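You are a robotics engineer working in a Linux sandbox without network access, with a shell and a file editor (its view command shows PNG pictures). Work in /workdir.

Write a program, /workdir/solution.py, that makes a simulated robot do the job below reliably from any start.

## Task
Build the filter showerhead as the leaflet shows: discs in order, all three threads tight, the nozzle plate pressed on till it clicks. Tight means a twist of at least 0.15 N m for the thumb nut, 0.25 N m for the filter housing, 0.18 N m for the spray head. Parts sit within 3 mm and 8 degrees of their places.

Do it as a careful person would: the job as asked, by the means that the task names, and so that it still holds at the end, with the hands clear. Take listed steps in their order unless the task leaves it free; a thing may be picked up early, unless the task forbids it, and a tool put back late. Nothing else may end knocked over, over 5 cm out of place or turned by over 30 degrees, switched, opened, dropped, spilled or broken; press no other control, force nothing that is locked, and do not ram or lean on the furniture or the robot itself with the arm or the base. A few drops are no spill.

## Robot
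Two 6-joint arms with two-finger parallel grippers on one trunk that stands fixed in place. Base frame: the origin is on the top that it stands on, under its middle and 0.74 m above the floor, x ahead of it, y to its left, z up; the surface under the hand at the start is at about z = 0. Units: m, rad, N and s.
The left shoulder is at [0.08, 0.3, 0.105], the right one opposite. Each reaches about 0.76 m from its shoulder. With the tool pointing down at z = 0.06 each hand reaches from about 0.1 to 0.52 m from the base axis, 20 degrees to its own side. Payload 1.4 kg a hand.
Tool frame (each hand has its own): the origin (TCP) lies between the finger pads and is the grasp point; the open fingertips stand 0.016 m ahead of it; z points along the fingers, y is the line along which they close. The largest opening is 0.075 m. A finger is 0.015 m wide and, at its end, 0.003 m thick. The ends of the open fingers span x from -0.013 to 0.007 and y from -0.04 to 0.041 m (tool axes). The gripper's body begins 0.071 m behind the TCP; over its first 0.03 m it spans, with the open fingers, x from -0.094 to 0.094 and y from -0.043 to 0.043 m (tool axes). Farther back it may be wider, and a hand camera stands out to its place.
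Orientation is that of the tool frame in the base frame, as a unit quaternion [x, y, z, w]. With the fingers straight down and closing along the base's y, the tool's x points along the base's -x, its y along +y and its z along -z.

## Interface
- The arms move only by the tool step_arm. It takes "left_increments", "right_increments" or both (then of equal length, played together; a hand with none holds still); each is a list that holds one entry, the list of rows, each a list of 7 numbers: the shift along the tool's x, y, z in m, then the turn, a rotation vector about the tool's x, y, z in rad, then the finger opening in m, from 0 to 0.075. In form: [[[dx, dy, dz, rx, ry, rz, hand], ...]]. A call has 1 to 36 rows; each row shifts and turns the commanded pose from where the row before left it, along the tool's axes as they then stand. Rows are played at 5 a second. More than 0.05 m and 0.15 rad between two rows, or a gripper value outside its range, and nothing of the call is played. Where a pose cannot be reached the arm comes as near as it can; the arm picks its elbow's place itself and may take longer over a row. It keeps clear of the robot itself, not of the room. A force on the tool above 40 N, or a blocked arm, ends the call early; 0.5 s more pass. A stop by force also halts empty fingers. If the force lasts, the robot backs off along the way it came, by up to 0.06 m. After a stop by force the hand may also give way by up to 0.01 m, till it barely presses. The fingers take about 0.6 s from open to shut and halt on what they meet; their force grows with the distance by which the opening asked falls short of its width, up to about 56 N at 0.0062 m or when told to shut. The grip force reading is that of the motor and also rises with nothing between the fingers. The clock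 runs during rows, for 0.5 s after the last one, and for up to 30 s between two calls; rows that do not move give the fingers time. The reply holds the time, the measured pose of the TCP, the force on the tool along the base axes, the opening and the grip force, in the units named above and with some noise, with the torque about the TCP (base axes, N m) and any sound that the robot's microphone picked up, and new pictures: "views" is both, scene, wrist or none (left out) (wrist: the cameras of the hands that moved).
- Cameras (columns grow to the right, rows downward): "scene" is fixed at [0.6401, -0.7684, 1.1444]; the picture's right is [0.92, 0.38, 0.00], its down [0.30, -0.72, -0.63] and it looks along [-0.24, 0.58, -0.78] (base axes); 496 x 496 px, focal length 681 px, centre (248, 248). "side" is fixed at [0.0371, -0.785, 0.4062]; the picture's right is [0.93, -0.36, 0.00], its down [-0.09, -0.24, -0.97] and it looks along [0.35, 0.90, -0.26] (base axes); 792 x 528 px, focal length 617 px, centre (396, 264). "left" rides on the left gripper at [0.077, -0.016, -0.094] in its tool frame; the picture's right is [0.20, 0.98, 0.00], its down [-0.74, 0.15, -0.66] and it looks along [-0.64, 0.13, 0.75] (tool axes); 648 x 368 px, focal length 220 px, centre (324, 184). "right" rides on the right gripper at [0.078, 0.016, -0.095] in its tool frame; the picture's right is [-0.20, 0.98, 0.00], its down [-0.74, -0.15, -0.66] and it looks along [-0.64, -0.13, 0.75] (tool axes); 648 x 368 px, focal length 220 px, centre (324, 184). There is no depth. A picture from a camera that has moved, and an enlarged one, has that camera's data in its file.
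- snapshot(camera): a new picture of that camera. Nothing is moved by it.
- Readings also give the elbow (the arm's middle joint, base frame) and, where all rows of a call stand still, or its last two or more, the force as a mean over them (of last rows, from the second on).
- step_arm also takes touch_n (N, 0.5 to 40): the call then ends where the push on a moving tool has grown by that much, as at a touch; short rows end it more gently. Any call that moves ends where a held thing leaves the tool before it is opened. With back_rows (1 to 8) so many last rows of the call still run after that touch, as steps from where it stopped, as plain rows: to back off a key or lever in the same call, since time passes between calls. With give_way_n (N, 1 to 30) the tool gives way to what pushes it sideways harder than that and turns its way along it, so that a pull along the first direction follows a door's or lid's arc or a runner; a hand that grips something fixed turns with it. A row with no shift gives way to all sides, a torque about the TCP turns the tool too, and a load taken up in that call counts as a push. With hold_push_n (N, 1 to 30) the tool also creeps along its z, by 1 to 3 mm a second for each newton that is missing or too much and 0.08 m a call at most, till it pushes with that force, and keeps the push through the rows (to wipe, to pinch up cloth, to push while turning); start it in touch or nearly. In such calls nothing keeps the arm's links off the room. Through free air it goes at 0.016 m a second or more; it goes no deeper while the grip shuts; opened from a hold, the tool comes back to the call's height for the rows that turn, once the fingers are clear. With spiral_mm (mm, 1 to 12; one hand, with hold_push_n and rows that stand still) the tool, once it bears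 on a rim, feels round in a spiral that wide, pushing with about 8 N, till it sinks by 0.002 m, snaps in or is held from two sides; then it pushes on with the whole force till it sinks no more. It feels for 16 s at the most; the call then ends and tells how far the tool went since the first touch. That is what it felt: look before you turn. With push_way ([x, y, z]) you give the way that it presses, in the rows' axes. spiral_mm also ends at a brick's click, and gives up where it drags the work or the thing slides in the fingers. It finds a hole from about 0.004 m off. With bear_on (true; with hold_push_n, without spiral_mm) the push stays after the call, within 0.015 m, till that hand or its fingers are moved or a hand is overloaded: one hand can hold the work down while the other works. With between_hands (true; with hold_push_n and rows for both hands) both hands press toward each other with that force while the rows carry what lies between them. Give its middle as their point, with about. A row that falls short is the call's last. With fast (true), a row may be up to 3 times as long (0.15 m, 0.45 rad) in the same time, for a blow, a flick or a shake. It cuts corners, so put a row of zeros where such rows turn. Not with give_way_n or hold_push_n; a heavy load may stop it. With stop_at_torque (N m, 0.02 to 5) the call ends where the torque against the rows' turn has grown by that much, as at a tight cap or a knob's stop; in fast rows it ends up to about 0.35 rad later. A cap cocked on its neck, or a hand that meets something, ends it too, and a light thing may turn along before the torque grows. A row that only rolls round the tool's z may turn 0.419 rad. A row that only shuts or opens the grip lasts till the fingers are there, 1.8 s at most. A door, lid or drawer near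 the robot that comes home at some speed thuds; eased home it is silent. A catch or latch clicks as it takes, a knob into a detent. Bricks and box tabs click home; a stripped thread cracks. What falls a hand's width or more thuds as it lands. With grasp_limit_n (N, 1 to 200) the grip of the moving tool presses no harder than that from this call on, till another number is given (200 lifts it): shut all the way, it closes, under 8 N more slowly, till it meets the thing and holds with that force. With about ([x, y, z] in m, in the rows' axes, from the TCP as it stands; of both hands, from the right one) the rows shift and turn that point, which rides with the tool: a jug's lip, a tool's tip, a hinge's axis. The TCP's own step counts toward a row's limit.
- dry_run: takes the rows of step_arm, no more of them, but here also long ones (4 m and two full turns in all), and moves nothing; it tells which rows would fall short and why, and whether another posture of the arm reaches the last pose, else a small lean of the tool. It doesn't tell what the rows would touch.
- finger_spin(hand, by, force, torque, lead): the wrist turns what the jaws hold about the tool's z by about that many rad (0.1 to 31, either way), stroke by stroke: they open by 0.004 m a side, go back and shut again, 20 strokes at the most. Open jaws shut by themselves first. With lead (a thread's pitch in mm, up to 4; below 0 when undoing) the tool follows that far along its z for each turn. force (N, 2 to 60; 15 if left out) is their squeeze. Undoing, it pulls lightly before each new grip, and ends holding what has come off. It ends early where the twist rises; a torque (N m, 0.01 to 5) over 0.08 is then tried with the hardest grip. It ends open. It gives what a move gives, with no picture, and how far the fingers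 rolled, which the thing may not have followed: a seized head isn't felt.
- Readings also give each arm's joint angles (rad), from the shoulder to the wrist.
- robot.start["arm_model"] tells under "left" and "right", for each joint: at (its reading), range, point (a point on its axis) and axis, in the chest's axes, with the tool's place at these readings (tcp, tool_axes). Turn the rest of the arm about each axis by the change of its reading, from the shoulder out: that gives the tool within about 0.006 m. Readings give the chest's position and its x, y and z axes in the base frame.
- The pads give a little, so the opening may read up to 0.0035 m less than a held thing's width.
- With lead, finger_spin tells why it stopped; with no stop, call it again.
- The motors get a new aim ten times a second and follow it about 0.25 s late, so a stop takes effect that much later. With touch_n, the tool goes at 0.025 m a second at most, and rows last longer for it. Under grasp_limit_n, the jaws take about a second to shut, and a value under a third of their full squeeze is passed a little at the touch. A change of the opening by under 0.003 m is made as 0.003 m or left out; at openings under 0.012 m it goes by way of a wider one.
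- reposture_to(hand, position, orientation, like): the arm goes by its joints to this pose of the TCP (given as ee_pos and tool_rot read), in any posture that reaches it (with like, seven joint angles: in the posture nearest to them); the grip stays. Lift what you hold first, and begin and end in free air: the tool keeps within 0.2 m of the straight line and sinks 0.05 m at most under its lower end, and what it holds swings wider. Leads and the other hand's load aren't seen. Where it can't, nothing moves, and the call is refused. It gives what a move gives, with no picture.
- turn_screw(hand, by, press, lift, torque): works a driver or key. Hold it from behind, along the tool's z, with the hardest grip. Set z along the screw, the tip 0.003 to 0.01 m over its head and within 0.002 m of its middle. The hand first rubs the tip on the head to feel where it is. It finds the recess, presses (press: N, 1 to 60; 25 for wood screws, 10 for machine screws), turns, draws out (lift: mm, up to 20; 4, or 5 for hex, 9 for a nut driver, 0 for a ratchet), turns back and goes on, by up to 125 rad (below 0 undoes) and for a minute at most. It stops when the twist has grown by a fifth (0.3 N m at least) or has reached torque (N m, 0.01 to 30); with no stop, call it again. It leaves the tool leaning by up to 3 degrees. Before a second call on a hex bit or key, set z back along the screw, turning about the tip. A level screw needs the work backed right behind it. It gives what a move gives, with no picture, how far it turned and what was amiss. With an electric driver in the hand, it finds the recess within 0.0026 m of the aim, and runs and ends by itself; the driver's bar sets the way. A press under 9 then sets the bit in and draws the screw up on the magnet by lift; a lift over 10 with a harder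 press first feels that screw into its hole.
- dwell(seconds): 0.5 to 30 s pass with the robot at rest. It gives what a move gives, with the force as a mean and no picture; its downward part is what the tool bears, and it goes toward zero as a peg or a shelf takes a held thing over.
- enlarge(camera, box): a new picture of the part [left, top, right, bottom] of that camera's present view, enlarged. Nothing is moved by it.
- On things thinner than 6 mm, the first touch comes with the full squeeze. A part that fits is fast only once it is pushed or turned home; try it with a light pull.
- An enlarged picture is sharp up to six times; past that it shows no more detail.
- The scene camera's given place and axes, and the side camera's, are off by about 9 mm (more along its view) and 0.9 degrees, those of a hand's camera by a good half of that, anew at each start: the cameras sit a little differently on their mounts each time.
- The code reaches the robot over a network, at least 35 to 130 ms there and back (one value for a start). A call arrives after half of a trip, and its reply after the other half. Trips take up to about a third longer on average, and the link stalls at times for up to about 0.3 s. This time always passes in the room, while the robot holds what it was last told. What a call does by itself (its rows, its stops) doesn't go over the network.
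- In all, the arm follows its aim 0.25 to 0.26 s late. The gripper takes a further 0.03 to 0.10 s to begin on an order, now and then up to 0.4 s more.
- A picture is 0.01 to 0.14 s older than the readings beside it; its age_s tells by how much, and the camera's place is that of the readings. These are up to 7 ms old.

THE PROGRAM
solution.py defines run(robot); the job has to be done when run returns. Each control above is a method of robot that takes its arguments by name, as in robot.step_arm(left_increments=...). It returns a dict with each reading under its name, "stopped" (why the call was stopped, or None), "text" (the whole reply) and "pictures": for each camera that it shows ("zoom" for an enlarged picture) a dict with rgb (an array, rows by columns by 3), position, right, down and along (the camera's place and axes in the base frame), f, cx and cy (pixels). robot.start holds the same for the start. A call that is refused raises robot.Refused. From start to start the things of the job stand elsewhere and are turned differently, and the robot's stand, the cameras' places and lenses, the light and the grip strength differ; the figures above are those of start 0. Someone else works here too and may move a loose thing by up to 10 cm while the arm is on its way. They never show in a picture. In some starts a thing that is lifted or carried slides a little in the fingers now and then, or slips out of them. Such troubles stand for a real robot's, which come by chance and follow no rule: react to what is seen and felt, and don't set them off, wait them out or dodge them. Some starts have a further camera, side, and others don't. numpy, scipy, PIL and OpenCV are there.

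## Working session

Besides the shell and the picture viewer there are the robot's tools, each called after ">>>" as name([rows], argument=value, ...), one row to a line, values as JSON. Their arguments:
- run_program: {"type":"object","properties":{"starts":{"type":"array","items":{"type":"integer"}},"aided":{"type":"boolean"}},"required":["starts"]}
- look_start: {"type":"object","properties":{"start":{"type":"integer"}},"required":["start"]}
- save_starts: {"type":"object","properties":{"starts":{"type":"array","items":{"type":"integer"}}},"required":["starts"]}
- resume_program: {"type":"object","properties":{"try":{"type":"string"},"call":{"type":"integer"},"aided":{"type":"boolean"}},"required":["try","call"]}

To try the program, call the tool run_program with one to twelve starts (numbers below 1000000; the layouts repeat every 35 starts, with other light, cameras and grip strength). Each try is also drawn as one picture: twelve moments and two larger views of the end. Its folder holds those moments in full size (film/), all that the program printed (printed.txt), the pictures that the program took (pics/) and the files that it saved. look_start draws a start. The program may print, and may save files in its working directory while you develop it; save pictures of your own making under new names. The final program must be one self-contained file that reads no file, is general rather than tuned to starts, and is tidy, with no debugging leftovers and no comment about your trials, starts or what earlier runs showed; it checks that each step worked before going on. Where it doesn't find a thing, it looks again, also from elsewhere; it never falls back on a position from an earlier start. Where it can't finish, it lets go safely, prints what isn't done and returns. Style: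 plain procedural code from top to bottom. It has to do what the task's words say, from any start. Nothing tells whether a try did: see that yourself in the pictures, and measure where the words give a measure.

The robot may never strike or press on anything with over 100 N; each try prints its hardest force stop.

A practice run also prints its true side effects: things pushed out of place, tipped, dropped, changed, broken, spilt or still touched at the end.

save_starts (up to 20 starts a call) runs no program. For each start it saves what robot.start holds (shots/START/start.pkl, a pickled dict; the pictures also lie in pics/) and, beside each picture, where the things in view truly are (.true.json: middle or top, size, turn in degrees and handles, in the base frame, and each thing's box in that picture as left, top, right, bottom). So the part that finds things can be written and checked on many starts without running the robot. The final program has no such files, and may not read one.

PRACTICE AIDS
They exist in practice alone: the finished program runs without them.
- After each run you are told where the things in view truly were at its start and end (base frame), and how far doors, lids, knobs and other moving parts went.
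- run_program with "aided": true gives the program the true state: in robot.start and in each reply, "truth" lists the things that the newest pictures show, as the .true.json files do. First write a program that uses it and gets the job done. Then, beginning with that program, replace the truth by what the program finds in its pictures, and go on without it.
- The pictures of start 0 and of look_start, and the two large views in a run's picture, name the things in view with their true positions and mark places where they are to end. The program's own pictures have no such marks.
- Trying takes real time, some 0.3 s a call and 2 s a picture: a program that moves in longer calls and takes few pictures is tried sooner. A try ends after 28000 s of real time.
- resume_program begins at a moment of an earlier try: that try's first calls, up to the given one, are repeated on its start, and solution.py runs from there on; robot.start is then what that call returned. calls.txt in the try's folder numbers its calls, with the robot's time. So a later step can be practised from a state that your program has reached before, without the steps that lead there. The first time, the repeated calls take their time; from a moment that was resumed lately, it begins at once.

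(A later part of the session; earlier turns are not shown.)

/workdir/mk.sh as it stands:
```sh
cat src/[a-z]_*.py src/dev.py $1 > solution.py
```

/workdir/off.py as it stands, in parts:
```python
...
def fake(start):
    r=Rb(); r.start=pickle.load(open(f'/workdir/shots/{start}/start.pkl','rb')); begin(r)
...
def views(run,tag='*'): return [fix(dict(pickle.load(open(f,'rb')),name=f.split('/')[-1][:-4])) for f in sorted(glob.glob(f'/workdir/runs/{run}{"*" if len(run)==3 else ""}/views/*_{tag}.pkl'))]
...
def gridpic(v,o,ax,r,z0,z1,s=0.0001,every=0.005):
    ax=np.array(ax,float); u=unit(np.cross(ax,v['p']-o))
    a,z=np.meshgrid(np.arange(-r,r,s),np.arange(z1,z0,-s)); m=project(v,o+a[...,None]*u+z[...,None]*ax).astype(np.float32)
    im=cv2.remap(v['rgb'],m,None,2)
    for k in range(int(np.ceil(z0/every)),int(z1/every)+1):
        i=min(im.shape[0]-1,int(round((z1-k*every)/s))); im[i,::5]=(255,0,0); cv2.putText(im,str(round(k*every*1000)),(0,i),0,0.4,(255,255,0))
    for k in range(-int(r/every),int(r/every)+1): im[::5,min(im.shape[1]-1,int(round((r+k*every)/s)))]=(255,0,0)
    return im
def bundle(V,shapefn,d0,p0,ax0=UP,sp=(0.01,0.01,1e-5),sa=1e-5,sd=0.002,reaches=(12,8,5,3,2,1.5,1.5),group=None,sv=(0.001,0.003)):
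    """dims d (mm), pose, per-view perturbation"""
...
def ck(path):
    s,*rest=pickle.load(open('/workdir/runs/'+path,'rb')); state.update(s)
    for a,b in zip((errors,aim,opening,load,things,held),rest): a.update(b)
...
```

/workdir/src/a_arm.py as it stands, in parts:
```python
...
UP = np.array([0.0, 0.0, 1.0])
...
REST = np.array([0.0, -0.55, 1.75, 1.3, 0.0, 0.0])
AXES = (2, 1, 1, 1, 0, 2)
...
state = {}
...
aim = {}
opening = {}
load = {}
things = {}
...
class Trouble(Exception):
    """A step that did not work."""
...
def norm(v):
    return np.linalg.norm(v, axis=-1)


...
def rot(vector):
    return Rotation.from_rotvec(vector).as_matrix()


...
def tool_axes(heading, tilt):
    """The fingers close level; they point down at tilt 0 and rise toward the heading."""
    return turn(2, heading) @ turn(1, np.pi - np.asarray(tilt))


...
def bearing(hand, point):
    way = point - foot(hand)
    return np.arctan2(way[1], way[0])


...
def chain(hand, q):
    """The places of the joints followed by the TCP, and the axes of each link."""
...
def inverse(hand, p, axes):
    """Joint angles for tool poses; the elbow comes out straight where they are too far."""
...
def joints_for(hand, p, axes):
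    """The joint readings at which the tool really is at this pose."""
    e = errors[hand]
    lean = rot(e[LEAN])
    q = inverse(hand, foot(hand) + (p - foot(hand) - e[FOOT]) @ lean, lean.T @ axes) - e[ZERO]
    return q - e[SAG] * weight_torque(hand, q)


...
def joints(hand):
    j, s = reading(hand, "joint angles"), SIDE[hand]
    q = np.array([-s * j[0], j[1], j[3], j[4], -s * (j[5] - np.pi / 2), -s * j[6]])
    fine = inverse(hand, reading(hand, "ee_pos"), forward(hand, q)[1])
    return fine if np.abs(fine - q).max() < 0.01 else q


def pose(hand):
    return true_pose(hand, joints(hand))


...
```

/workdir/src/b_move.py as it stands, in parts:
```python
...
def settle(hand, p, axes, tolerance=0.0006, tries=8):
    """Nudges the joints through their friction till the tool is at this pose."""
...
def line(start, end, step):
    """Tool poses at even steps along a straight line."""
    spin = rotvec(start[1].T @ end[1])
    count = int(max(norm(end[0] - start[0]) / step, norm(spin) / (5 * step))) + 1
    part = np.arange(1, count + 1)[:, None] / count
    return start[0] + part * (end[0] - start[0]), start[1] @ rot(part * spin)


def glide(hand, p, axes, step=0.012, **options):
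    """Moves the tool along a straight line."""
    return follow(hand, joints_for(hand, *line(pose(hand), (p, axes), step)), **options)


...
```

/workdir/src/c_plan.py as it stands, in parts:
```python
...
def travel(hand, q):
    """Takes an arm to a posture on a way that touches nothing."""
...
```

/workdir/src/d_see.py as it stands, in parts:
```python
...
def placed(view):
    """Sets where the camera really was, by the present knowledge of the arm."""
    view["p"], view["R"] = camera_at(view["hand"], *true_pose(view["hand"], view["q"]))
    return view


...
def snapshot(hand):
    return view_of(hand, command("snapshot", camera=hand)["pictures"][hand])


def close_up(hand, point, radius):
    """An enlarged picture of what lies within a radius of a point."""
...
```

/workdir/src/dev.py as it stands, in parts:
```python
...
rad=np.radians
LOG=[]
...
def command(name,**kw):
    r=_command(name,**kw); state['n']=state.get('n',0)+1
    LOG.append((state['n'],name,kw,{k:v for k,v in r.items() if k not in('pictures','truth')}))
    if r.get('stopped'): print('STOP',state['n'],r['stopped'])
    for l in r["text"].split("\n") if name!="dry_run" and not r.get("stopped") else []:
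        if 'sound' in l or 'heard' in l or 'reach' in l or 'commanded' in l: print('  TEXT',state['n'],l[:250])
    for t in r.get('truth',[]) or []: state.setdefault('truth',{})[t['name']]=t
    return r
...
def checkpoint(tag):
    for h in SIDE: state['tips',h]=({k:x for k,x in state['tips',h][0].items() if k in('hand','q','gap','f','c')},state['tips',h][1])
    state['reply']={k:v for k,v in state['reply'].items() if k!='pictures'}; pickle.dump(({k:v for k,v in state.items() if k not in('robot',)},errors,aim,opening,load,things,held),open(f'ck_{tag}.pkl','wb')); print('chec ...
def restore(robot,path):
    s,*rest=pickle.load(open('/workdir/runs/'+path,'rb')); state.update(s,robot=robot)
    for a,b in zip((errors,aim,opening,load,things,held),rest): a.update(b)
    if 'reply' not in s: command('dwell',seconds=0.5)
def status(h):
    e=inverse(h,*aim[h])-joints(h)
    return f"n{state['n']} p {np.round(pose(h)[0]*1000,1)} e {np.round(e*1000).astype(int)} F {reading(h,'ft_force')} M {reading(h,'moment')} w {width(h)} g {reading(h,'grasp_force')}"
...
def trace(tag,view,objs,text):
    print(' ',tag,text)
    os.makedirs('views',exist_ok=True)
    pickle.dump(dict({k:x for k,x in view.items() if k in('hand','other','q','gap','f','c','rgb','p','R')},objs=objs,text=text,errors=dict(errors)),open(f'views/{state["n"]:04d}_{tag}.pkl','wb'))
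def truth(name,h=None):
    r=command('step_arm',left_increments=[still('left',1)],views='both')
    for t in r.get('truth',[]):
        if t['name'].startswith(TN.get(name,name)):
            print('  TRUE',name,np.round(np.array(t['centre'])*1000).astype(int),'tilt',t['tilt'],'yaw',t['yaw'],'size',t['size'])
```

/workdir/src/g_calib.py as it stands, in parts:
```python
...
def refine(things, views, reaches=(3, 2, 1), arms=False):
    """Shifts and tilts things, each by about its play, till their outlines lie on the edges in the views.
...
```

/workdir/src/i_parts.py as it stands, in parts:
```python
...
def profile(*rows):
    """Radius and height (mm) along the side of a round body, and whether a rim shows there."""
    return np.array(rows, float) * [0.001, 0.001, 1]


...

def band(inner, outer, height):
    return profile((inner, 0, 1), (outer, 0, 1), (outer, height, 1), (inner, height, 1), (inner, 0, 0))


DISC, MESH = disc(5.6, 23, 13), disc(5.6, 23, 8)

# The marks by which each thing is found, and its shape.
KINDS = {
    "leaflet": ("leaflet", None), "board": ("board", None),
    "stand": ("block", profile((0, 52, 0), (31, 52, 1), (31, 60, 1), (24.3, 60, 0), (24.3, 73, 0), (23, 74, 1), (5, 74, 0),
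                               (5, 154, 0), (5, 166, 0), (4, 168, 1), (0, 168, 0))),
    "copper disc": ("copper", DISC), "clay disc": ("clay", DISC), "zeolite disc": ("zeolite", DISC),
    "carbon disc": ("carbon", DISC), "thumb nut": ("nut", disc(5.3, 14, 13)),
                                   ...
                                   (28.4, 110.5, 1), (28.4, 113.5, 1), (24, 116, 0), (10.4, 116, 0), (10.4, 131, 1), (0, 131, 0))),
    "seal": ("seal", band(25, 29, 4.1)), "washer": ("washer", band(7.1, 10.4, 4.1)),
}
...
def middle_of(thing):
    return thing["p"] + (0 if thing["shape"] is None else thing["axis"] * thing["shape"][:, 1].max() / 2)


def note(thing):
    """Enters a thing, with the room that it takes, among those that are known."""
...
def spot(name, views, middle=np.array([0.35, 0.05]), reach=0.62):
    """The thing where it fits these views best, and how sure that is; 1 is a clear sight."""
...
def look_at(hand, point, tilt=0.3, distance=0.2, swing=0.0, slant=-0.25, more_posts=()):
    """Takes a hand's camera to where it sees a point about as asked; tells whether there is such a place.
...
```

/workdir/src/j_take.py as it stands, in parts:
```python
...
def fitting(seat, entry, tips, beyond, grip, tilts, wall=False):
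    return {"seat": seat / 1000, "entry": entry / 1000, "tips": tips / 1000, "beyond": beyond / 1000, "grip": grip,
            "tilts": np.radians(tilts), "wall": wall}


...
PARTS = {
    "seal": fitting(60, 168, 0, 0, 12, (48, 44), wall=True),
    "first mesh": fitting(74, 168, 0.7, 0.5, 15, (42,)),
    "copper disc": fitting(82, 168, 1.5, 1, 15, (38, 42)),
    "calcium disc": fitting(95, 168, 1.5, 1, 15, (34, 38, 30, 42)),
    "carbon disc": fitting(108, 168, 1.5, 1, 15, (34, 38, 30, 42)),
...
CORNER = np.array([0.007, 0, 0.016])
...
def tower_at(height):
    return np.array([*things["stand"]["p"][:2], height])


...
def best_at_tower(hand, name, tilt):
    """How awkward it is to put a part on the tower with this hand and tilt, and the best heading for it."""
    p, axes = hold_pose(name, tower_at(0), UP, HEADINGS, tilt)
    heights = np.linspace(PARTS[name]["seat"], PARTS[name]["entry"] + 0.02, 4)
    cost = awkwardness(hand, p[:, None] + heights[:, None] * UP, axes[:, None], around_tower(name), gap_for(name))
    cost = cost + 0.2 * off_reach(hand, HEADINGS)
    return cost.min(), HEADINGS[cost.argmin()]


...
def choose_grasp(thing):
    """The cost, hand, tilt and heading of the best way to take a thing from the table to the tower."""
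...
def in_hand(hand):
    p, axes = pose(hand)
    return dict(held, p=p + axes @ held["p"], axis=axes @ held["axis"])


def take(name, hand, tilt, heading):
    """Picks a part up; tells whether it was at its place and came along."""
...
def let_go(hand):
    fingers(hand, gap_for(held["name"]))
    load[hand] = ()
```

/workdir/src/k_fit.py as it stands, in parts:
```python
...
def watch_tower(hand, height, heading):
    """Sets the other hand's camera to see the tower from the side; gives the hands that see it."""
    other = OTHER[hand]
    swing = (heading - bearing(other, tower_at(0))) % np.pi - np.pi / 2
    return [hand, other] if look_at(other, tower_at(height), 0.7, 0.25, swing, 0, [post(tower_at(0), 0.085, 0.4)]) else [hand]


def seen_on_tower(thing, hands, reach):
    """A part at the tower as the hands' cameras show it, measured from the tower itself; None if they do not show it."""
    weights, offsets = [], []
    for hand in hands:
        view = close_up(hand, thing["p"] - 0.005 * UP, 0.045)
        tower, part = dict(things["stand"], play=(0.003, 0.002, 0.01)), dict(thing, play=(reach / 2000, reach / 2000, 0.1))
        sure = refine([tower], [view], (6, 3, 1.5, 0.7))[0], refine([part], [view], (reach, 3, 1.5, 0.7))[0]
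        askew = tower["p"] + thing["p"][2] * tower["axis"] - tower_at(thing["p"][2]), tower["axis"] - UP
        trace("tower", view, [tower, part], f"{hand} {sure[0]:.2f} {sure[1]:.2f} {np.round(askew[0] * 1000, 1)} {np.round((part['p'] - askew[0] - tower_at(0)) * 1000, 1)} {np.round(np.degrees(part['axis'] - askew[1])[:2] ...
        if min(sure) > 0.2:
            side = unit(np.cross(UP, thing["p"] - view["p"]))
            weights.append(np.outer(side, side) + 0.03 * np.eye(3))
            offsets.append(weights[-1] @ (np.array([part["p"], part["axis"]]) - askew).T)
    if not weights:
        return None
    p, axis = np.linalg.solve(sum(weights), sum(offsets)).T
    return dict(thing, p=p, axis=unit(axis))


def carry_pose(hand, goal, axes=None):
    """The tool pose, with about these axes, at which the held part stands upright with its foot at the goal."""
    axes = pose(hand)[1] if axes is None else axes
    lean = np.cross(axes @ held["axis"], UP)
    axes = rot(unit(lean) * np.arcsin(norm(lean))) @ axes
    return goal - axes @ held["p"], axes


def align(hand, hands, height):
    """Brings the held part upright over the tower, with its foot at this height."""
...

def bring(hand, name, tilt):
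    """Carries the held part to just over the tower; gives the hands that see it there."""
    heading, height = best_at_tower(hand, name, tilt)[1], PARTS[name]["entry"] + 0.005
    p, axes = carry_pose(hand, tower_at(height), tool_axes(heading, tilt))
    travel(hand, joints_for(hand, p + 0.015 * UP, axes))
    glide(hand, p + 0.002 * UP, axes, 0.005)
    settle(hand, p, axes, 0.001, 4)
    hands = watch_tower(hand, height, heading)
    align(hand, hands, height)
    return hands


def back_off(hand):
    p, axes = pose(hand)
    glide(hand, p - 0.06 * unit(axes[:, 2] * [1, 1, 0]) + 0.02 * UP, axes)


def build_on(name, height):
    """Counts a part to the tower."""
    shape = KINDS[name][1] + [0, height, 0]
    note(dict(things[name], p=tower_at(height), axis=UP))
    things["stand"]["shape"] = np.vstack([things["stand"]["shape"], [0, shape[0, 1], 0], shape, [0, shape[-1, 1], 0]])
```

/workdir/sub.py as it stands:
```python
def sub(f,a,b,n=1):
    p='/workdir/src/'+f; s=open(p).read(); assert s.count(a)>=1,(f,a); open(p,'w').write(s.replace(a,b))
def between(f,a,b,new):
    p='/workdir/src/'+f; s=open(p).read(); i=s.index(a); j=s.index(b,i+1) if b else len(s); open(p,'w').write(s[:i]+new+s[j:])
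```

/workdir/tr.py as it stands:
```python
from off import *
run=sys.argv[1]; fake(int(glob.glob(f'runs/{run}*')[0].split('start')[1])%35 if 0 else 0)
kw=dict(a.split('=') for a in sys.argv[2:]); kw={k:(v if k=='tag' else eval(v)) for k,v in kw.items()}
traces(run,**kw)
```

View /workdir/m.png

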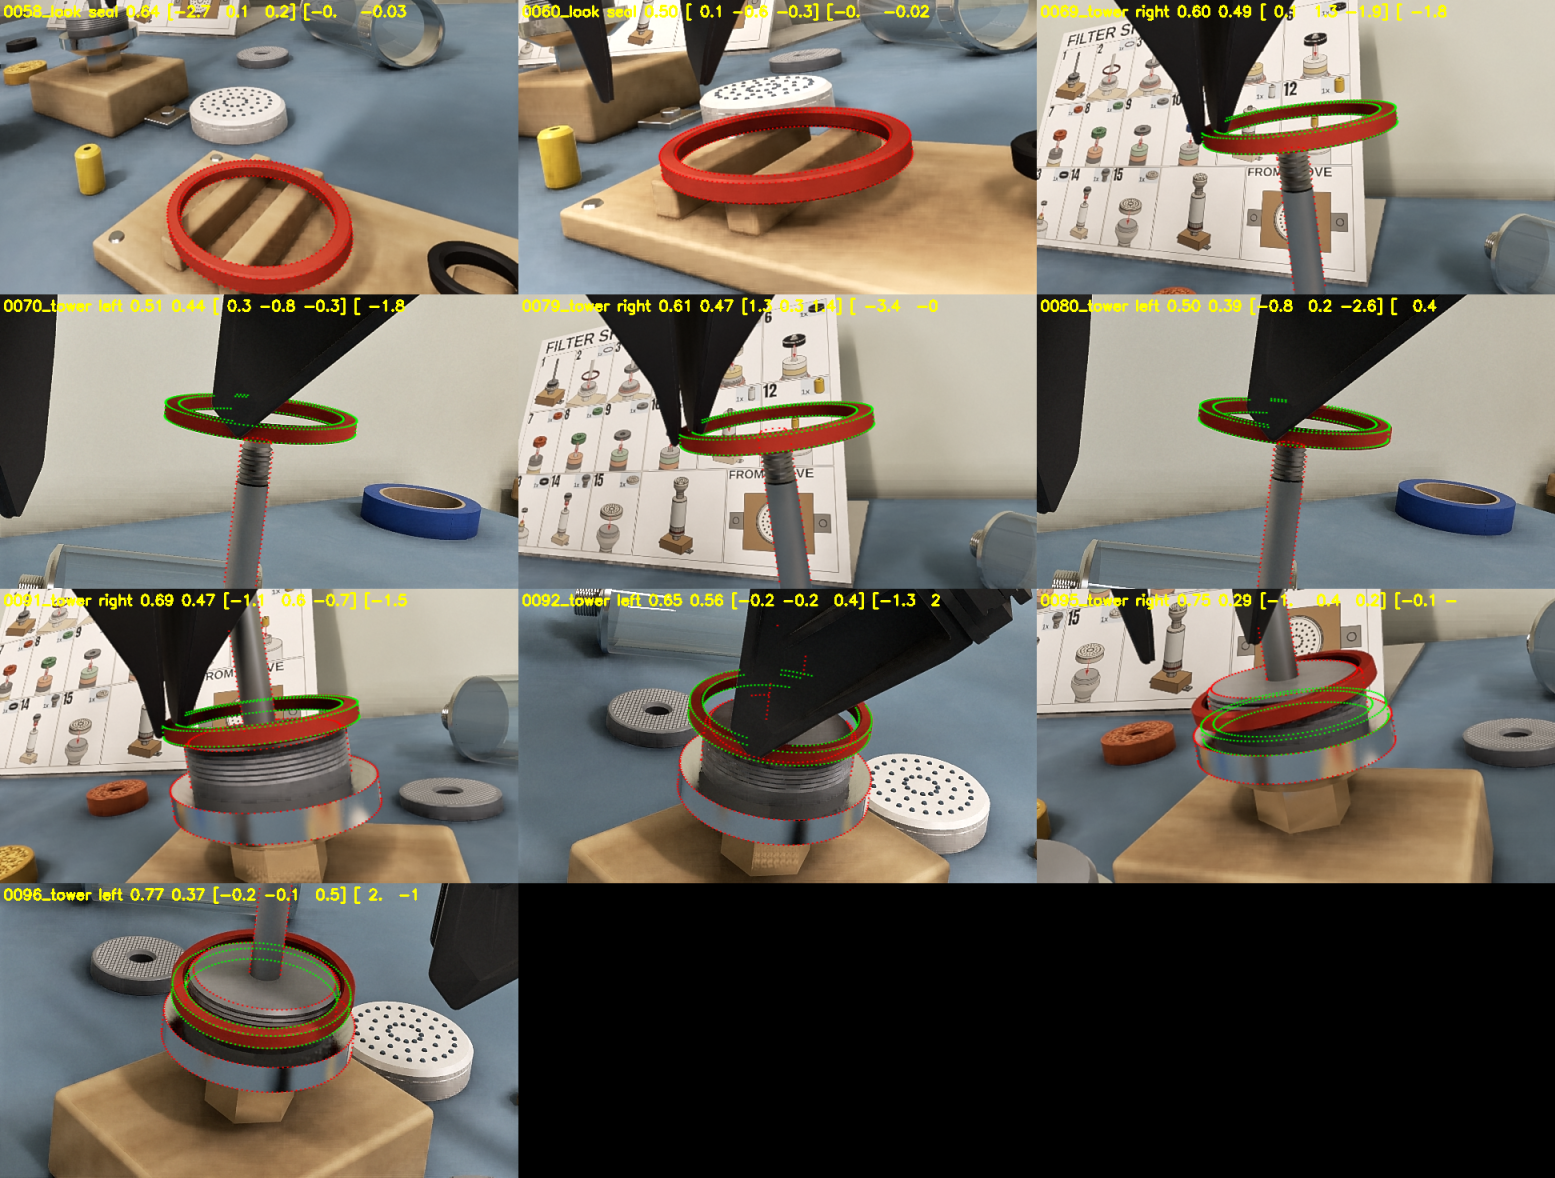

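```bash
cd /workdir; cat > t.py <<'E'
from off import *
fake(0); ck('024_start0/ck_survey.pkl')
V=[placed(v) for v in views('021_start0','survey')[16::2]]; st=things['stand']
G=[]
for v in (V[1],V[4],V[5]):
    c=dict(st,play=(0.006,0.006,0.01)); s=refine([c],[v],(12,4,2,1,0.5)); G.append(gridpic(v,c['p'],c['axis'],0.008,0.148,0.172,s=0.00005,every=0.002))
W={int(v['name'][:4]):v for v in views('026','*') if int(v['name'][:4])<100}
ring=lambda ri,ro,h,c:[(ri,c,1),(ri+c,0,0),(ro-c,0,0),(ro,c,1),(ro,h-c,1),(ro-c,h,0),(ri+c,h,0),(ri,h-c,1),(ri,c,0)]
ims=[]
for ids in ((58,60),(69,70),(79,80),(91,92)):
    U=[W[i] for i in ids]; t=U[0]['objs'][-1]
    if ids[0]>60:
        for v in U: tw=v['objs'][0]; v['p']=v['p']-(tw['p']+t['p'][2]*tw['axis']-tower_at(t['p'][2]))*[1,1,0]
    t=dict(t,shape=np.array(ring(25,29.3,4.5,0.5),float)*[.001,.001,1],play=(0.004,0.004,0.05)); refine([t],U,(5,3,1.5,0.7))
    d,p,ax,_,I=bundle(U,ring,[25,29.3,4.5,0.5],t['p'],t['axis'],sp=(0.002,0.002,0.002),sa=0.03,reaches=(4,3,2,1.5),sd=0.0005,sv=(0.0003,0.001)); ims+=I
U=[placed(v) for v in views('021_start0','seals')]; t=dict(things['seal'],shape=t['shape'])
for v in U:
    c=dict(t,play=(0.006,0.006,0)); s=refine([c],[v],(12,5,2,1,0.5)); print(np.round((c['p']-t['p'])*1000,1),s,end=' ')
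cv2.imwrite('m.png',np.hstack(G+[cv2.resize(ims[1],None,fx=480/368,fy=480/368)])[...,::-1])
E
python3 t.py
```

```text
dims [24.98 29.2   4.95  0.54] p [ 327.3 -221.    17.1] ax [-0.002 -0.021  1.   ] res 0.26
dims [24.7  29.52  4.48  0.06] p [409.3 -51.6 171.4] ax [0.004 0.019 1.   ] res 0.24
dims [24.53 29.33  4.45  0.06] p [405.1 -50.4 168.4] ax [ 0.026 -0.003  1.   ] res 0.27
dims [25.27 29.49  4.9   0.45] p [408.8 -49.   75.9] ax [-0.003 -0.015  1.   ] res 0.21
[-3.  -0.7  1.1] [0.5315] [-1.5 -1.   0.8] [0.2707] [ 0.6  2.1 -2.5] [0.2886] 
```

View /workdir/m.png

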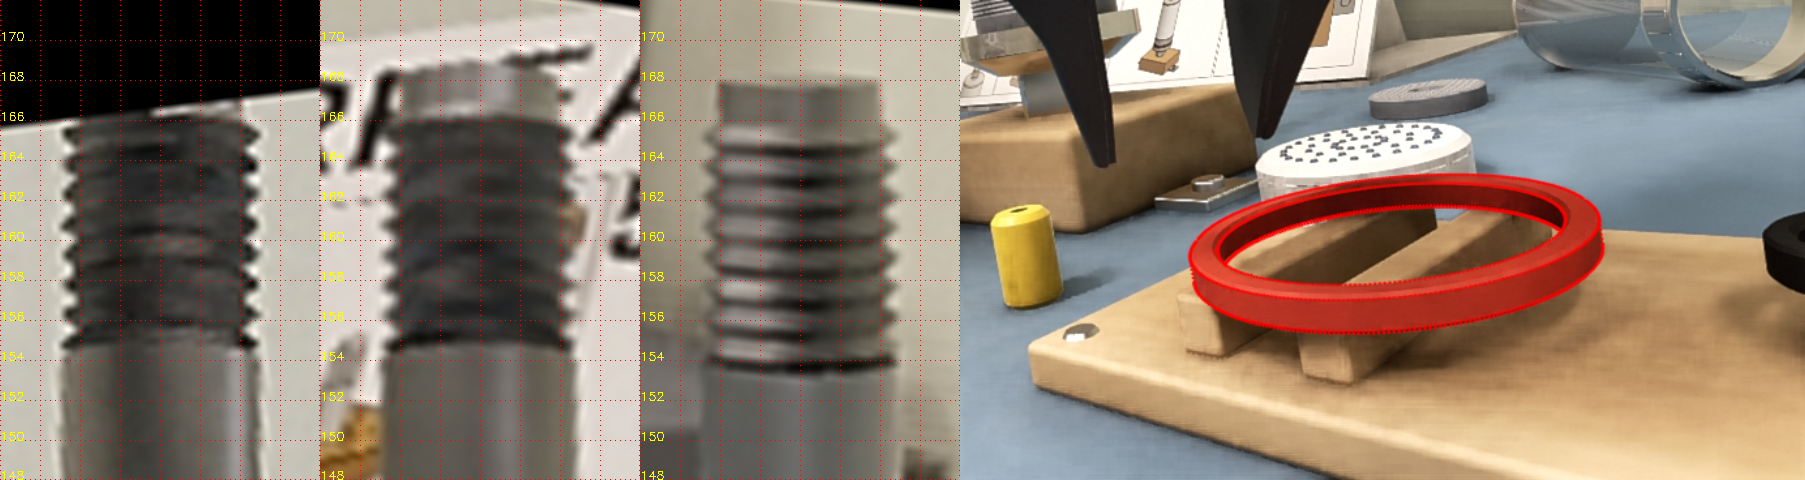

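```bash
cd /workdir; python3 - <<'E'
from sub import *
sub('i_parts.py','''(23, 74, 1), (5, 74, 0),
                               (5, 154, 0), (5, 166, 0), (4, 168, 1), (0, 168, 0))),''','''(23, 74, 1), (4.9, 74, 0),
                               (4.9, 154, 1), (4.5, 154, 0), (4.5, 165.5, 0), (4.1, 166, 0), (4.1, 168, 1), (0, 168, 0))),''')
between('i_parts.py','def band(','DISC, MESH','''def band(inner, outer, height):
    return profile((inner, 0.5, 1), (inner + 0.5, 0, 0), (outer - 0.5, 0, 0), (outer, 0.5, 1), (outer, height - 0.5, 1),
                   (outer - 0.5, height, 0), (inner + 0.5, height, 0), (inner, height - 0.5, 1), (inner, 0.5, 0))


''')
sub('i_parts.py','band(25, 29, 4.1)','band(25, 29.4, 5)')
sub('i_parts.py','band(7.1, 10.4, 4.1)','band(7.1, 10.4, 5)')
sub('j_take.py','"seal": fitting(60, 168,','"seal": fitting(60, 74,')
sub('j_take.py','PARTS[name]["entry"] + 0.02, 4)','max(PARTS[name]["entry"], 0.168) + 0.02, 4)')
sub('k_fit.py','play=(0.003, 0.002, 0.01)','play=(0.003, 0.0005, 0.01)')
between('k_fit.py','def bring(','def back_off(','''def bring(hand, name, tilt, heading):
    """Carries the held part to just over its place; gives the hands that see it there."""
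    height = PARTS[name]["entry"] + 0.007
    p, axes = carry_pose(hand, tower_at(height), tool_axes(heading, tilt))
    travel(hand, joints_for(hand, p + max(0.015, 0.19 - height) * UP, axes))
    glide(hand, p + 0.002 * UP, axes, 0.006)
    settle(hand, p, axes, 0.001, 4)
    hands = watch_tower(hand, height, heading)
    align(hand, hands, height)
    return hands


''')
E
cat > x1.py <<'E'
def fresh():
    for n in things:
        if n=='stand': things[n]['shape']=KINDS[n][1]
        elif KINDS[n][1] is not None: things[n]['shape']=KINDS[n][1]
    note(things['board'])
    for n in PARTS:
        if norm((things[n]['p']-things['stand']['p'])[:2])<0.005: build_on(n,things[n]['p'][2])
def fetch(name):
    for _ in range(3):
        cost,hand,tilt,heading=choose_grasp(things[name]); print(name,hand,round(cost,2),np.degrees([tilt,heading]).round(),'n',state['n'],'t',state['reply']['t'])
        if take(name,hand,tilt,heading): return hand,tilt
        old=middle_of(things[name]); V=[]
        for sw in (-0.6,0.6):
            if look_at(hand,old,0.2,0.3,sw): V.append(snapshot(hand))
        t,sure=spot(name,V,old,0.13); print(' refound',sure,t['p']); note(t)
    raise Trouble(name)
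def finish(name,hand,hands,seat):
    let_go(hand); back_off(hand)
    t=seen_on_tower(dict(things[name],p=tower_at(seat),axis=UP),hands,8); truth(name)
    build_on(name,seat)
    for h in hands[::-1]: travel(h,REST)
    checkpoint(name.replace(' ','_'))
def simple(name,drop=-0.001):
    hand,tilt=fetch(name); hands=bring(hand,name,tilt,best_at_tower(hand,name,tilt)[1])
    seat=PARTS[name]['seat']
    if name=='seal':
        settle(hand,*carry_pose(hand,tower_at(0.076)),0.0005); seen_on_tower(in_hand(hand),hands,4)
    glide(hand,*carry_pose(hand,tower_at(seat+drop)),0.004,rest=1); print('  down',status(hand),np.round((in_hand(hand)['p']-tower_at(seat))*1000,1))
    if name=='seal': seen_on_tower(in_hand(hand),hands,4)
    finish(name,hand,hands,seat)
E
cat > e12.py <<'E'
def run(robot):
    restore(robot,'024_start0/ck_survey.pkl'); fresh()
    simple('seal',0.012)
E
sh mk.sh "x1.py e12.py"
```

```text
(no output)
```

>>> resume_program(try="024_start0", call=56, aided=true)

```text
start 0: the program ran to its end; ended at 216 s after 72 calls; force stops 0; side effects: none; picture: runs/027_start0/film.png
truly, at the start (base frame, m): housing seal middle [0.332, -0.222, 0.019], turned -85.0 degrees; mesh screen middle [0.548, -0.107, 0.004], turned 136.0 degrees; copper filter disc middle [0.422, 0.104, 0.007], turned -140.0 degrees; calcium filter disc middle [0.309, 0.22, 0.007], turned 124.0 degrees; carbon filter disc middle [0.504, 0.269, 0.007], turned 155.0 degrees; clay filter disc middle [0.542, 0.103, 0.007], turned 165.0 degrees; zeolite filter disc middle [0.411, 0.199, 0.007], turned 30.0 degrees; mesh screen middle [0.247, 0.054, 0.004], turned -2.0 degrees; flow limiter middle [0.33, -0.131, 0.01], turned 85.0 degrees; rubber washer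 middle [0.34, -0.28, 0.02], turned -90.0 degrees; thumb nut middle [0.33, 0.102, 0.007], turned -65.0 degrees; filter housing middle [0.605, -0.172, 0.029], turned 79.0 degrees; spray head middle [0.299, -0.025, 0.031], turned 76.0 degrees; nozzle plate middle [0.427, -0.155, 0.007], turned -76.0 degrees; leaflet middle [0.715, 0.176, 0.133], turned -90.0 degrees
truly, at the end (base frame, m): housing seal middle [0.41, -0.049, 0.071], turned -113.0 degrees; mesh screen middle [0.548, -0.107, 0.004], turned 136.0 degrees; copper filter disc middle [0.422, 0.104, 0.007], turned -140.0 degrees; calcium filter disc middle [0.309, 0.22, 0.007], turned 124.0 degrees; carbon filter disc middle [0.504, 0.269, 0.007], turned 155.0 degrees; clay filter disc middle [0.542, 0.103, 0.007], turned 165.0 degrees; zeolite filter disc middle [0.411, 0.199, 0.007], turned 30.0 degrees; mesh screen middle [0.247, 0.054, 0.004], turned -2.0 degrees; flow limiter middle [0.33, -0.131, 0.01], turned 85.0 degrees; rubber washer middle [0.34, -0.28, 0.02], turned -90.0 degrees; thumb nut middle [0.33, 0.102, 0.007], turned -65.0 degrees; filter housing middle [0.605, -0.172, 0.029], turned 79.0 degrees; spray head middle [0.299, -0.025, 0.031], turned 76.0 degrees; nozzle plate middle [0.427, -0.155, 0.007], turned -76.0 degrees
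seal right 0.07 [44. 54.] n 56 t 133.9
  look seal 0.38 [-2.1  0.3  1.6] [-0.06 -0.07  1.  ]
  look seal 0.32 [ 0.  -2.2 -2.7] [-0.03 -0.04  1.  ]
  grip n67 p [ 299.7 -212.6   33.6] e [  5   6   8 -16   3   2] F [-1.  -0.1  1.1] M [-0.03  0.01 -0.01] w 0.0029 g 21.4
  tower right 0.75 0.30 [-1.4  0.5 -0.3] [ 1.6 -0.4 84.9] [-2.  -0.9]
  tower left 0.61 0.43 [ 0.5 -2.2  0.5] [ 0.3  3.9 83.3] [1.5 1.7]
  off [3.5 0.4 3.1] [2.4 0.5]
  tower right 0.71 0.67 [-1.   0.9 -0.1] [-0.6 -1.2 78.9] [0.6 2. ]
  tower left 0.59 0.65 [ 0.5 -2.3  0.5] [-3.3 -0.2 79.7] [0.5 2. ]
  off [-1.9 -1.6 -1.7] [0.4 2. ]
  tower right 0.72 0.65 [ 0.3 -0.8 -0.1] [-1.5  1.2 80. ] [0.4 0.1]
  tower left 0.59 0.59 [ 0.6 -2.2  0.5] [-1.9  1.2 80.3] [0.2 0.2]
  off [-1.8  1.1 -0.8] [0.3 0.1]
  tower right 0.75 0.65 [ 0.5 -1.2 -0.1] [-0.2  0.8 81. ] [0.3 0. ]
  tower left 0.60 0.64 [ 0.6 -2.3  0.4] [-1.5  1.9 81.6] [0.1 0.1]
  off [-0.4  0.8  0.3] [ 0.2 -0. ]
  tower right 0.68 0.66 [ 0.7 -2.1  0.1] [-0.4  1.2 76.2] [0.2 0.1]
  tower left 0.58 0.66 [ 0.5 -2.1  0.4] [-1.2  2.3 76.6] [-0.1  0.1]
  down n119 p [385.8 -32.   90. ] e [-6 12 14 -9  3 -1] F [-0.8  0.2  0. ] M [-0.05 -0.02 -0.01] w 0.0029 g 21.4 [-0.   1.9 14.5]
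  tower right 0.57 0.63 [-0.4 -1.5 -0.4] [ 0.9  2.2 74.5] [ 0.1 -0.1]
  tower left 0.52 0.66 [ 0.6 -2.2  0.4] [-1.1  3.6 75.4] [-0.2 -0.2]
  tower right 0.75 0.30 [-0.9 -0.5 -0.2] [-1.1  4.9 62.7] [-1.3 -1.8]
  tower left 0.70 0.36 [ 0.4 -2.   0.6] [-0.7  0.9 61.8] [-0.   0.5]
  TRUE seal [410 -49  71] tilt 6 yaw -113.0 size [0.059, 0.059, 0.005]
checkpoint seal call 128 t 215.6
```

```bash
cd /workdir; python3 tr.py 027 cols=3 scale=0.8 pick=[58,61,62,63,72,73,117,118,120,121,124,125]; ls runs/027_start0/views | tr '\n' ' '
```

```text
9
0058_look.pkl 0063_look.pkl 0073_tower.pkl 0074_tower.pkl 0081_tower.pkl 0082_tower.pkl 0091_tower.pkl 0092_tower.pkl 0099_tower.pkl 0100_tower.pkl 0117_tower.pkl 0118_tower.pkl 0120_tower.pkl 0121_tower.pkl 0124_tower.pkl 0125_tower.pkl 
```

View /workdir/m.png

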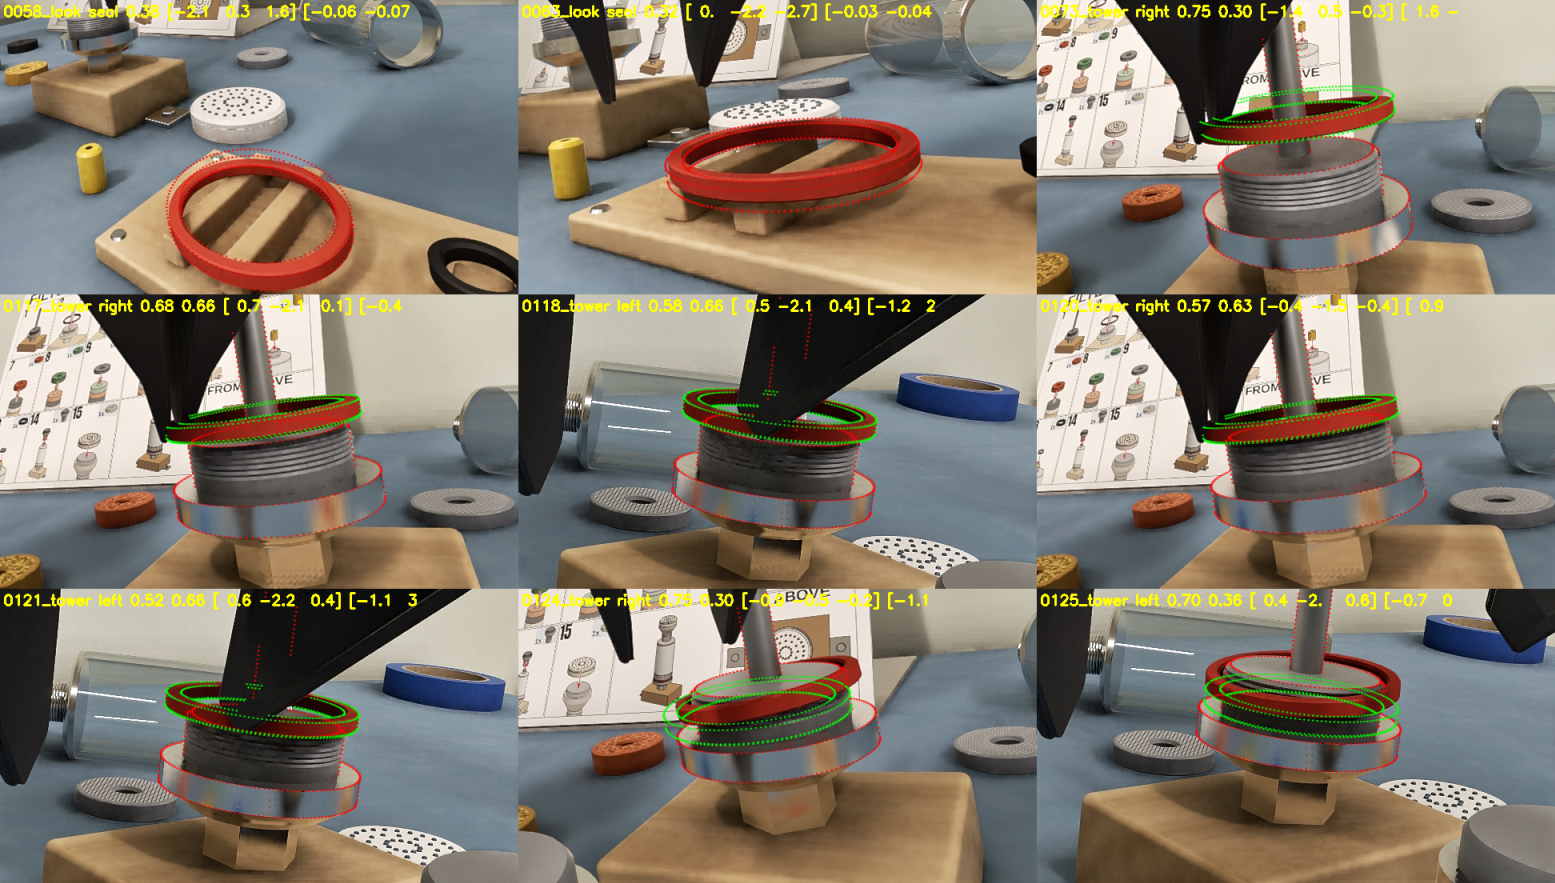

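```bash
cd /workdir; cat >> src/dev.py <<'E'
def savelog(): pickle.dump(LOG,open('log.pkl','wb'))
E
cat > e13.py <<'E'
def run(robot):
    restore(robot,'027_start0/ck_seal.pkl'); hand='right'; tilt=rad(50); heading=bearing(hand,tower_at(0))
    axes=tool_axes(heading,tilt); p=tower_at(0.085)-axes@CORNER; opening[hand]=0.051
    travel(hand,joints_for(hand,p+0.11*UP,axes)); glide(hand,p,axes,0.008); print(settle(hand,p,axes),status(hand))
    for dz in (0.010,0.014,0.018,0.021,0.024):
        glide(hand,p-dz*UP,axes,0.002,rest=2); print(dz,status(hand),np.round((pose(hand)[0]-p)*1000,1)); trace('a',close_up(hand,tower_at(0.07),0.035),[],str(dz))
    glide(hand,p+0.02*UP,axes,0.004); truth('seal')
    # small moves
    p=p+0.04*UP; glide(hand,p,axes,0.006); dice=np.random.RandomState(0)
    for k in range(14):
        g=p+dice.randn(3)*0.002; n=state['n']; ok=settle(hand,g,axes,0.0004); a=(pose(hand)[0]-g)*1000; command('dwell',seconds=4); b=(pose(hand)[0]-g)*1000
        print(ok,state['n']-n-1,np.round(a,1),np.round(b,1),np.round((inverse(hand,*aim[hand])-joints(hand))*1000).astype(int))
    savelog()
E
sh mk.sh "x1.py e13.py"
```

```text
(no output)
```

>>> resume_program(try="027_start0", call=128, aided=true)

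```text
start 0: the program ran to its end; ended at 391 s after 116 calls; force stops 0; side effects: none; picture: runs/028_start0/film.png
truly, at the start (base frame, m): housing seal middle [0.332, -0.222, 0.019], turned -85.0 degrees; mesh screen middle [0.548, -0.107, 0.004], turned 136.0 degrees; copper filter disc middle [0.422, 0.104, 0.007], turned -140.0 degrees; calcium filter disc middle [0.309, 0.22, 0.007], turned 124.0 degrees; carbon filter disc middle [0.504, 0.269, 0.007], turned 155.0 degrees; clay filter disc middle [0.542, 0.103, 0.007], turned 165.0 degrees; zeolite filter disc middle [0.411, 0.199, 0.007], turned 30.0 degrees; mesh screen middle [0.247, 0.054, 0.004], turned -2.0 degrees; flow limiter middle [0.33, -0.131, 0.01], turned 85.0 degrees; rubber washer middle [0.34, -0.28, 0.02], turned -90.0 degrees; thumb nut middle [0.33, 0.102, 0.007], turned -65.0 degrees; filter housing middle [0.605, -0.172, 0.029], turned 79.0 degrees; spray head middle [0.299, -0.025, 0.031], turned 76.0 degrees; nozzle plate middle [0.427, -0.155, 0.007], turned -76.0 degrees; leaflet middle [0.715, 0.176, 0.133], turned -90.0 degrees
truly, at the end (base frame, m): housing seal middle [0.41, -0.05, 0.071], turned -114.0 degrees; mesh screen middle [0.548, -0.107, 0.004], turned 136.0 degrees; copper filter disc middle [0.422, 0.104, 0.007], turned -140.0 degrees; calcium filter disc middle [0.309, 0.22, 0.007], turned 124.0 degrees; carbon filter disc middle [0.504, 0.269, 0.007], turned 155.0 degrees; clay filter disc middle [0.542, 0.103, 0.007], turned 165.0 degrees; zeolite filter disc middle [0.411, 0.199, 0.007], turned 30.0 degrees; mesh screen middle [0.247, 0.054, 0.004], turned -2.0 degrees; flow limiter middle [0.33, -0.131, 0.01], turned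 85.0 degrees; rubber washer middle [0.34, -0.28, 0.02], turned -90.0 degrees; filter housing middle [0.605, -0.172, 0.029], turned 79.0 degrees; spray head middle [0.299, -0.025, 0.031], turned 76.0 degrees; nozzle plate middle [0.427, -0.155, 0.007], turned -76.0 degrees; leaflet middle [0.715, 0.176, 0.133], turned -90.0 degrees
True n134 p [401.9 -54.7 100.3] e [ -2 -11   0 -16  -5   1] F [-0.4 -0.4  0.2] M [-0.02 -0.01  0.03] w 0.051 g 0.0
0.01 n135 p [402.9 -53.9  91.8] e [ -4   9  11  -3 -10  -4] F [ 0.3 -1.   0. ] M [-0.04 -0.01 -0.03] w 0.051 g 0.1 [ 1.   0.6 -8.8]
  a 0.01
0.014 n137 p [404.9 -53.   91.2] e [-2 12 14  2 -4 -1] F [-1.   0.3  1.4] M [-0.01  0.   -0.02] w 0.051 g 0.1 [ 2.9  1.5 -9.4]
  a 0.014
0.018 n139 p [405.7 -50.2  90.8] e [ 2 17 12 19  3  6] F [0.6 0.4 1.1] M [-0.05 -0.01  0.  ] w 0.051 g 0.0 [ 3.7  4.3 -9.9]
  a 0.018
0.021 n141 p [407.  -51.2  90.2] e [-3 21 15 33  3 -2] F [0.3 0.4 1.2] M [ 0.   -0.05  0.01] w 0.051 g 0.0 [  5.1   3.3 -10.4]
  a 0.021
0.024 n143 p [407.3 -51.5  87.7] e [ 0 23 16 33 -9  4] F [-0.9  0.6  1.6] M [ 0.   -0.04  0.  ] w 0.051 g 0.1 [  5.4   3.  -12.9]
  a 0.024
  TRUE seal [410 -50  71] tilt 6 yaw -114.0 size [0.059, 0.059, 0.005]
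False 8 [-0.4 -0.1 -1.1] [-0.6 -0.1 -1.2] [0 2 4 9 6 3]
True 5 [-0.2 -0.2  0.2] [-0.2 -0.2  0.2] [ 4 -5  7  2  6  1]
True 7 [ 0.1  0.3 -0.3] [ 0.1  0.3 -0.3] [-2 -4 -5 10 -4 -1]
True 3 [ 0.3 -0.2 -0.1] [ 0.4 -0.2 -0.1] [  2  -7 -10  -5  -3   1]
False 8 [-0.5 -0.8 -1.3] [-0.5 -0.8 -1.3] [  4   9 -16   5   7   0]
True 5 [ 0.1 -0.2  0.1] [ 0.1 -0.2  0.1] [ -2   5 -11   9  -1 -10]
True 6 [-0.3  0.1  0.4] [-0.3  0.1  0.4] [ -1   6 -14   9   3   2]
True 6 [-0.2  0.  -0.2] [-0.2  0.  -0.2] [  1 -13  -2   0  -3   6]
False 8 [0.9 0.1 1. ] [0.9 0.1 1. ] [-1 -2  3 10 -3 -6]
True 6 [-0.3  0.1 -0.1] [-0.3  0.1 -0.1] [-1  0 -9 -2 -3 -2]
False 8 [-1.1 -0.3 -1.7] [-1.1 -0.3 -1.7] [  1   6 -10   5   2  -5]
True 6 [-0.1 -0.   0.2] [-0.1 -0.   0.2] [  2   2 -15   7  -1  -3]
True 3 [-0.1 -0.1 -0.3] [ 0.  -0.1 -0.3] [-2  6  4  7 -2 -3]
True 4 [-0.3  0.1  0.3] [-0.1 -0.3  0.3] [-2  5  1 -8  5  3]
```

```bash
cd /workdir; python3 tr.py 028 cols=3 scale=0.6
```

```text
5
```

View /workdir/m.png

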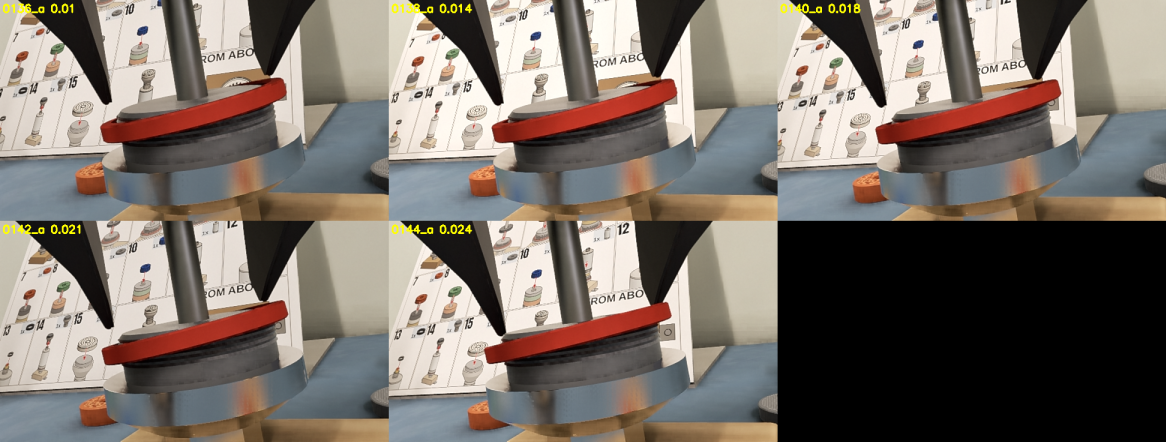

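```bash
cd /workdir; cat > t.py <<'E'
from off import *
ck('027_start0/ck_seal.pkl'); L=pickle.load(open('runs/028_start0/log.pkl','rb')); h='right'
def jac(hand,q):
    P,F=chain(hand,q); A=np.array([F[j][:,AXES[j]] for j in range(6)]); return np.c_[np.cross(A,P[6]-np.array(P[:6])),A]
p,R=aim[h]; rows=[]; q0=joints(h)
for n,name,kw,r in L:
    if f'{h}_ee_pos' not in r: continue
    for row in kw.get(f'{h}_increments',[[]])[0]: p=p+R@row[:3]; R=R@rot(row[3:6])
    state['reply']=r; q=joints(h); c=inverse(h,p,R)
    tau=jac(h,q)@np.r_[r.get(h+'_mean force',r[h+'_ft_force']),r[h+'_moment']]
    rows.append((n,c-q0,q-q0,c-q,tau)); q0=q
N,D,M,E,T=(np.array(x) for x in zip(*rows))
for j in range(6):
    k=np.polyfit(E[:,j],T[:,j],1); print(j,'Kp',k,np.corrcoef(E[:,j],T[:,j])[0,1])
W=np.full((700,1500,3),255,np.uint8)
for j in range(6):
    ox,oy=250+500*(j%3),175+350*(j//3); cv2.line(W,(ox-240,oy),(ox+240,oy),(0,0,0)); cv2.line(W,(ox,oy-170),(ox,oy+170),(0,0,0))
    for k in range(-20,21,5): cv2.line(W,(ox+k*10,oy-4),(ox+k*10,oy+4),(0,0,0)); cv2.line(W,(ox-4,oy+k*10),(ox+4,oy+k*10),(0,0,0))
    for d,m in zip(D[N>146,j],M[N>146,j]):
        if abs(d)<0.024 and abs(m)<0.017: cv2.circle(W,(int(ox+d*1e4),int(oy-m*1e4)),3,(200,0,0),-1)
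cv2.imwrite('m.png',W)
print(L[10][3]['text'])
E
python3 t.py
```

```text
0 Kp [-10.9109   0.0279] -0.11824295176210084
1 Kp [-5.2661  0.0159] -0.16313058159021884
2 Kp [-31.3007  -0.0415] -0.7420767523341726
3 Kp [-2.169   0.0282] -0.09205877791535437
4 Kp [ 0.7552 -0.0092] 0.038433034097447145
5 Kp [-1.16   -0.0015] -0.1556938281234782
t: 231.7
left_ee_pos: [0.2573, 0.2995, 0.2575]
left_tool_rot: [-0.003, 0.948, 0.001, 0.319]
left_ft_force: [-0.3, -0.1, -0.8]
left_mean force: [-0.27, -0.79, -0.74]
left_moment: [0.01, -0.01, 0.01]
left_gripper_width: 0.075
left_grasp_force: 0.0
left_joint angles: [0.007, -0.553, 0.0, 1.747, 1.299, 1.578, 0.01]
left_elbow: [-0.059, 0.301, 0.3299]
right_ee_pos: [0.3998, -0.0393, 0.1138]
right_tool_rot: [-0.272, 0.83, 0.166, 0.457]
right_ft_force: [0.6, 0.4, 1.1]
right_mean force: [0.39, 0.38, 1.84]
right_moment: [-0.05, -0.01, 0.0]
right_gripper_width: 0.051
right_grasp_force: 0.0
right_joint angles: [0.646, -0.031, 0.0, 2.211, -0.056, 1.553, 0.021]
right_elbow: [0.0691, -0.2928, 0.369]
right joints allow a turn about the tool's z of: [2.094, -2.094]
chest position: [-0.0001, -0.0001, 0.1048]
chest axes: [[1.0, 0.0, 0.0], [0.0, 1.0, 0.0], [0.0, 0.0, 1.0]]
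```

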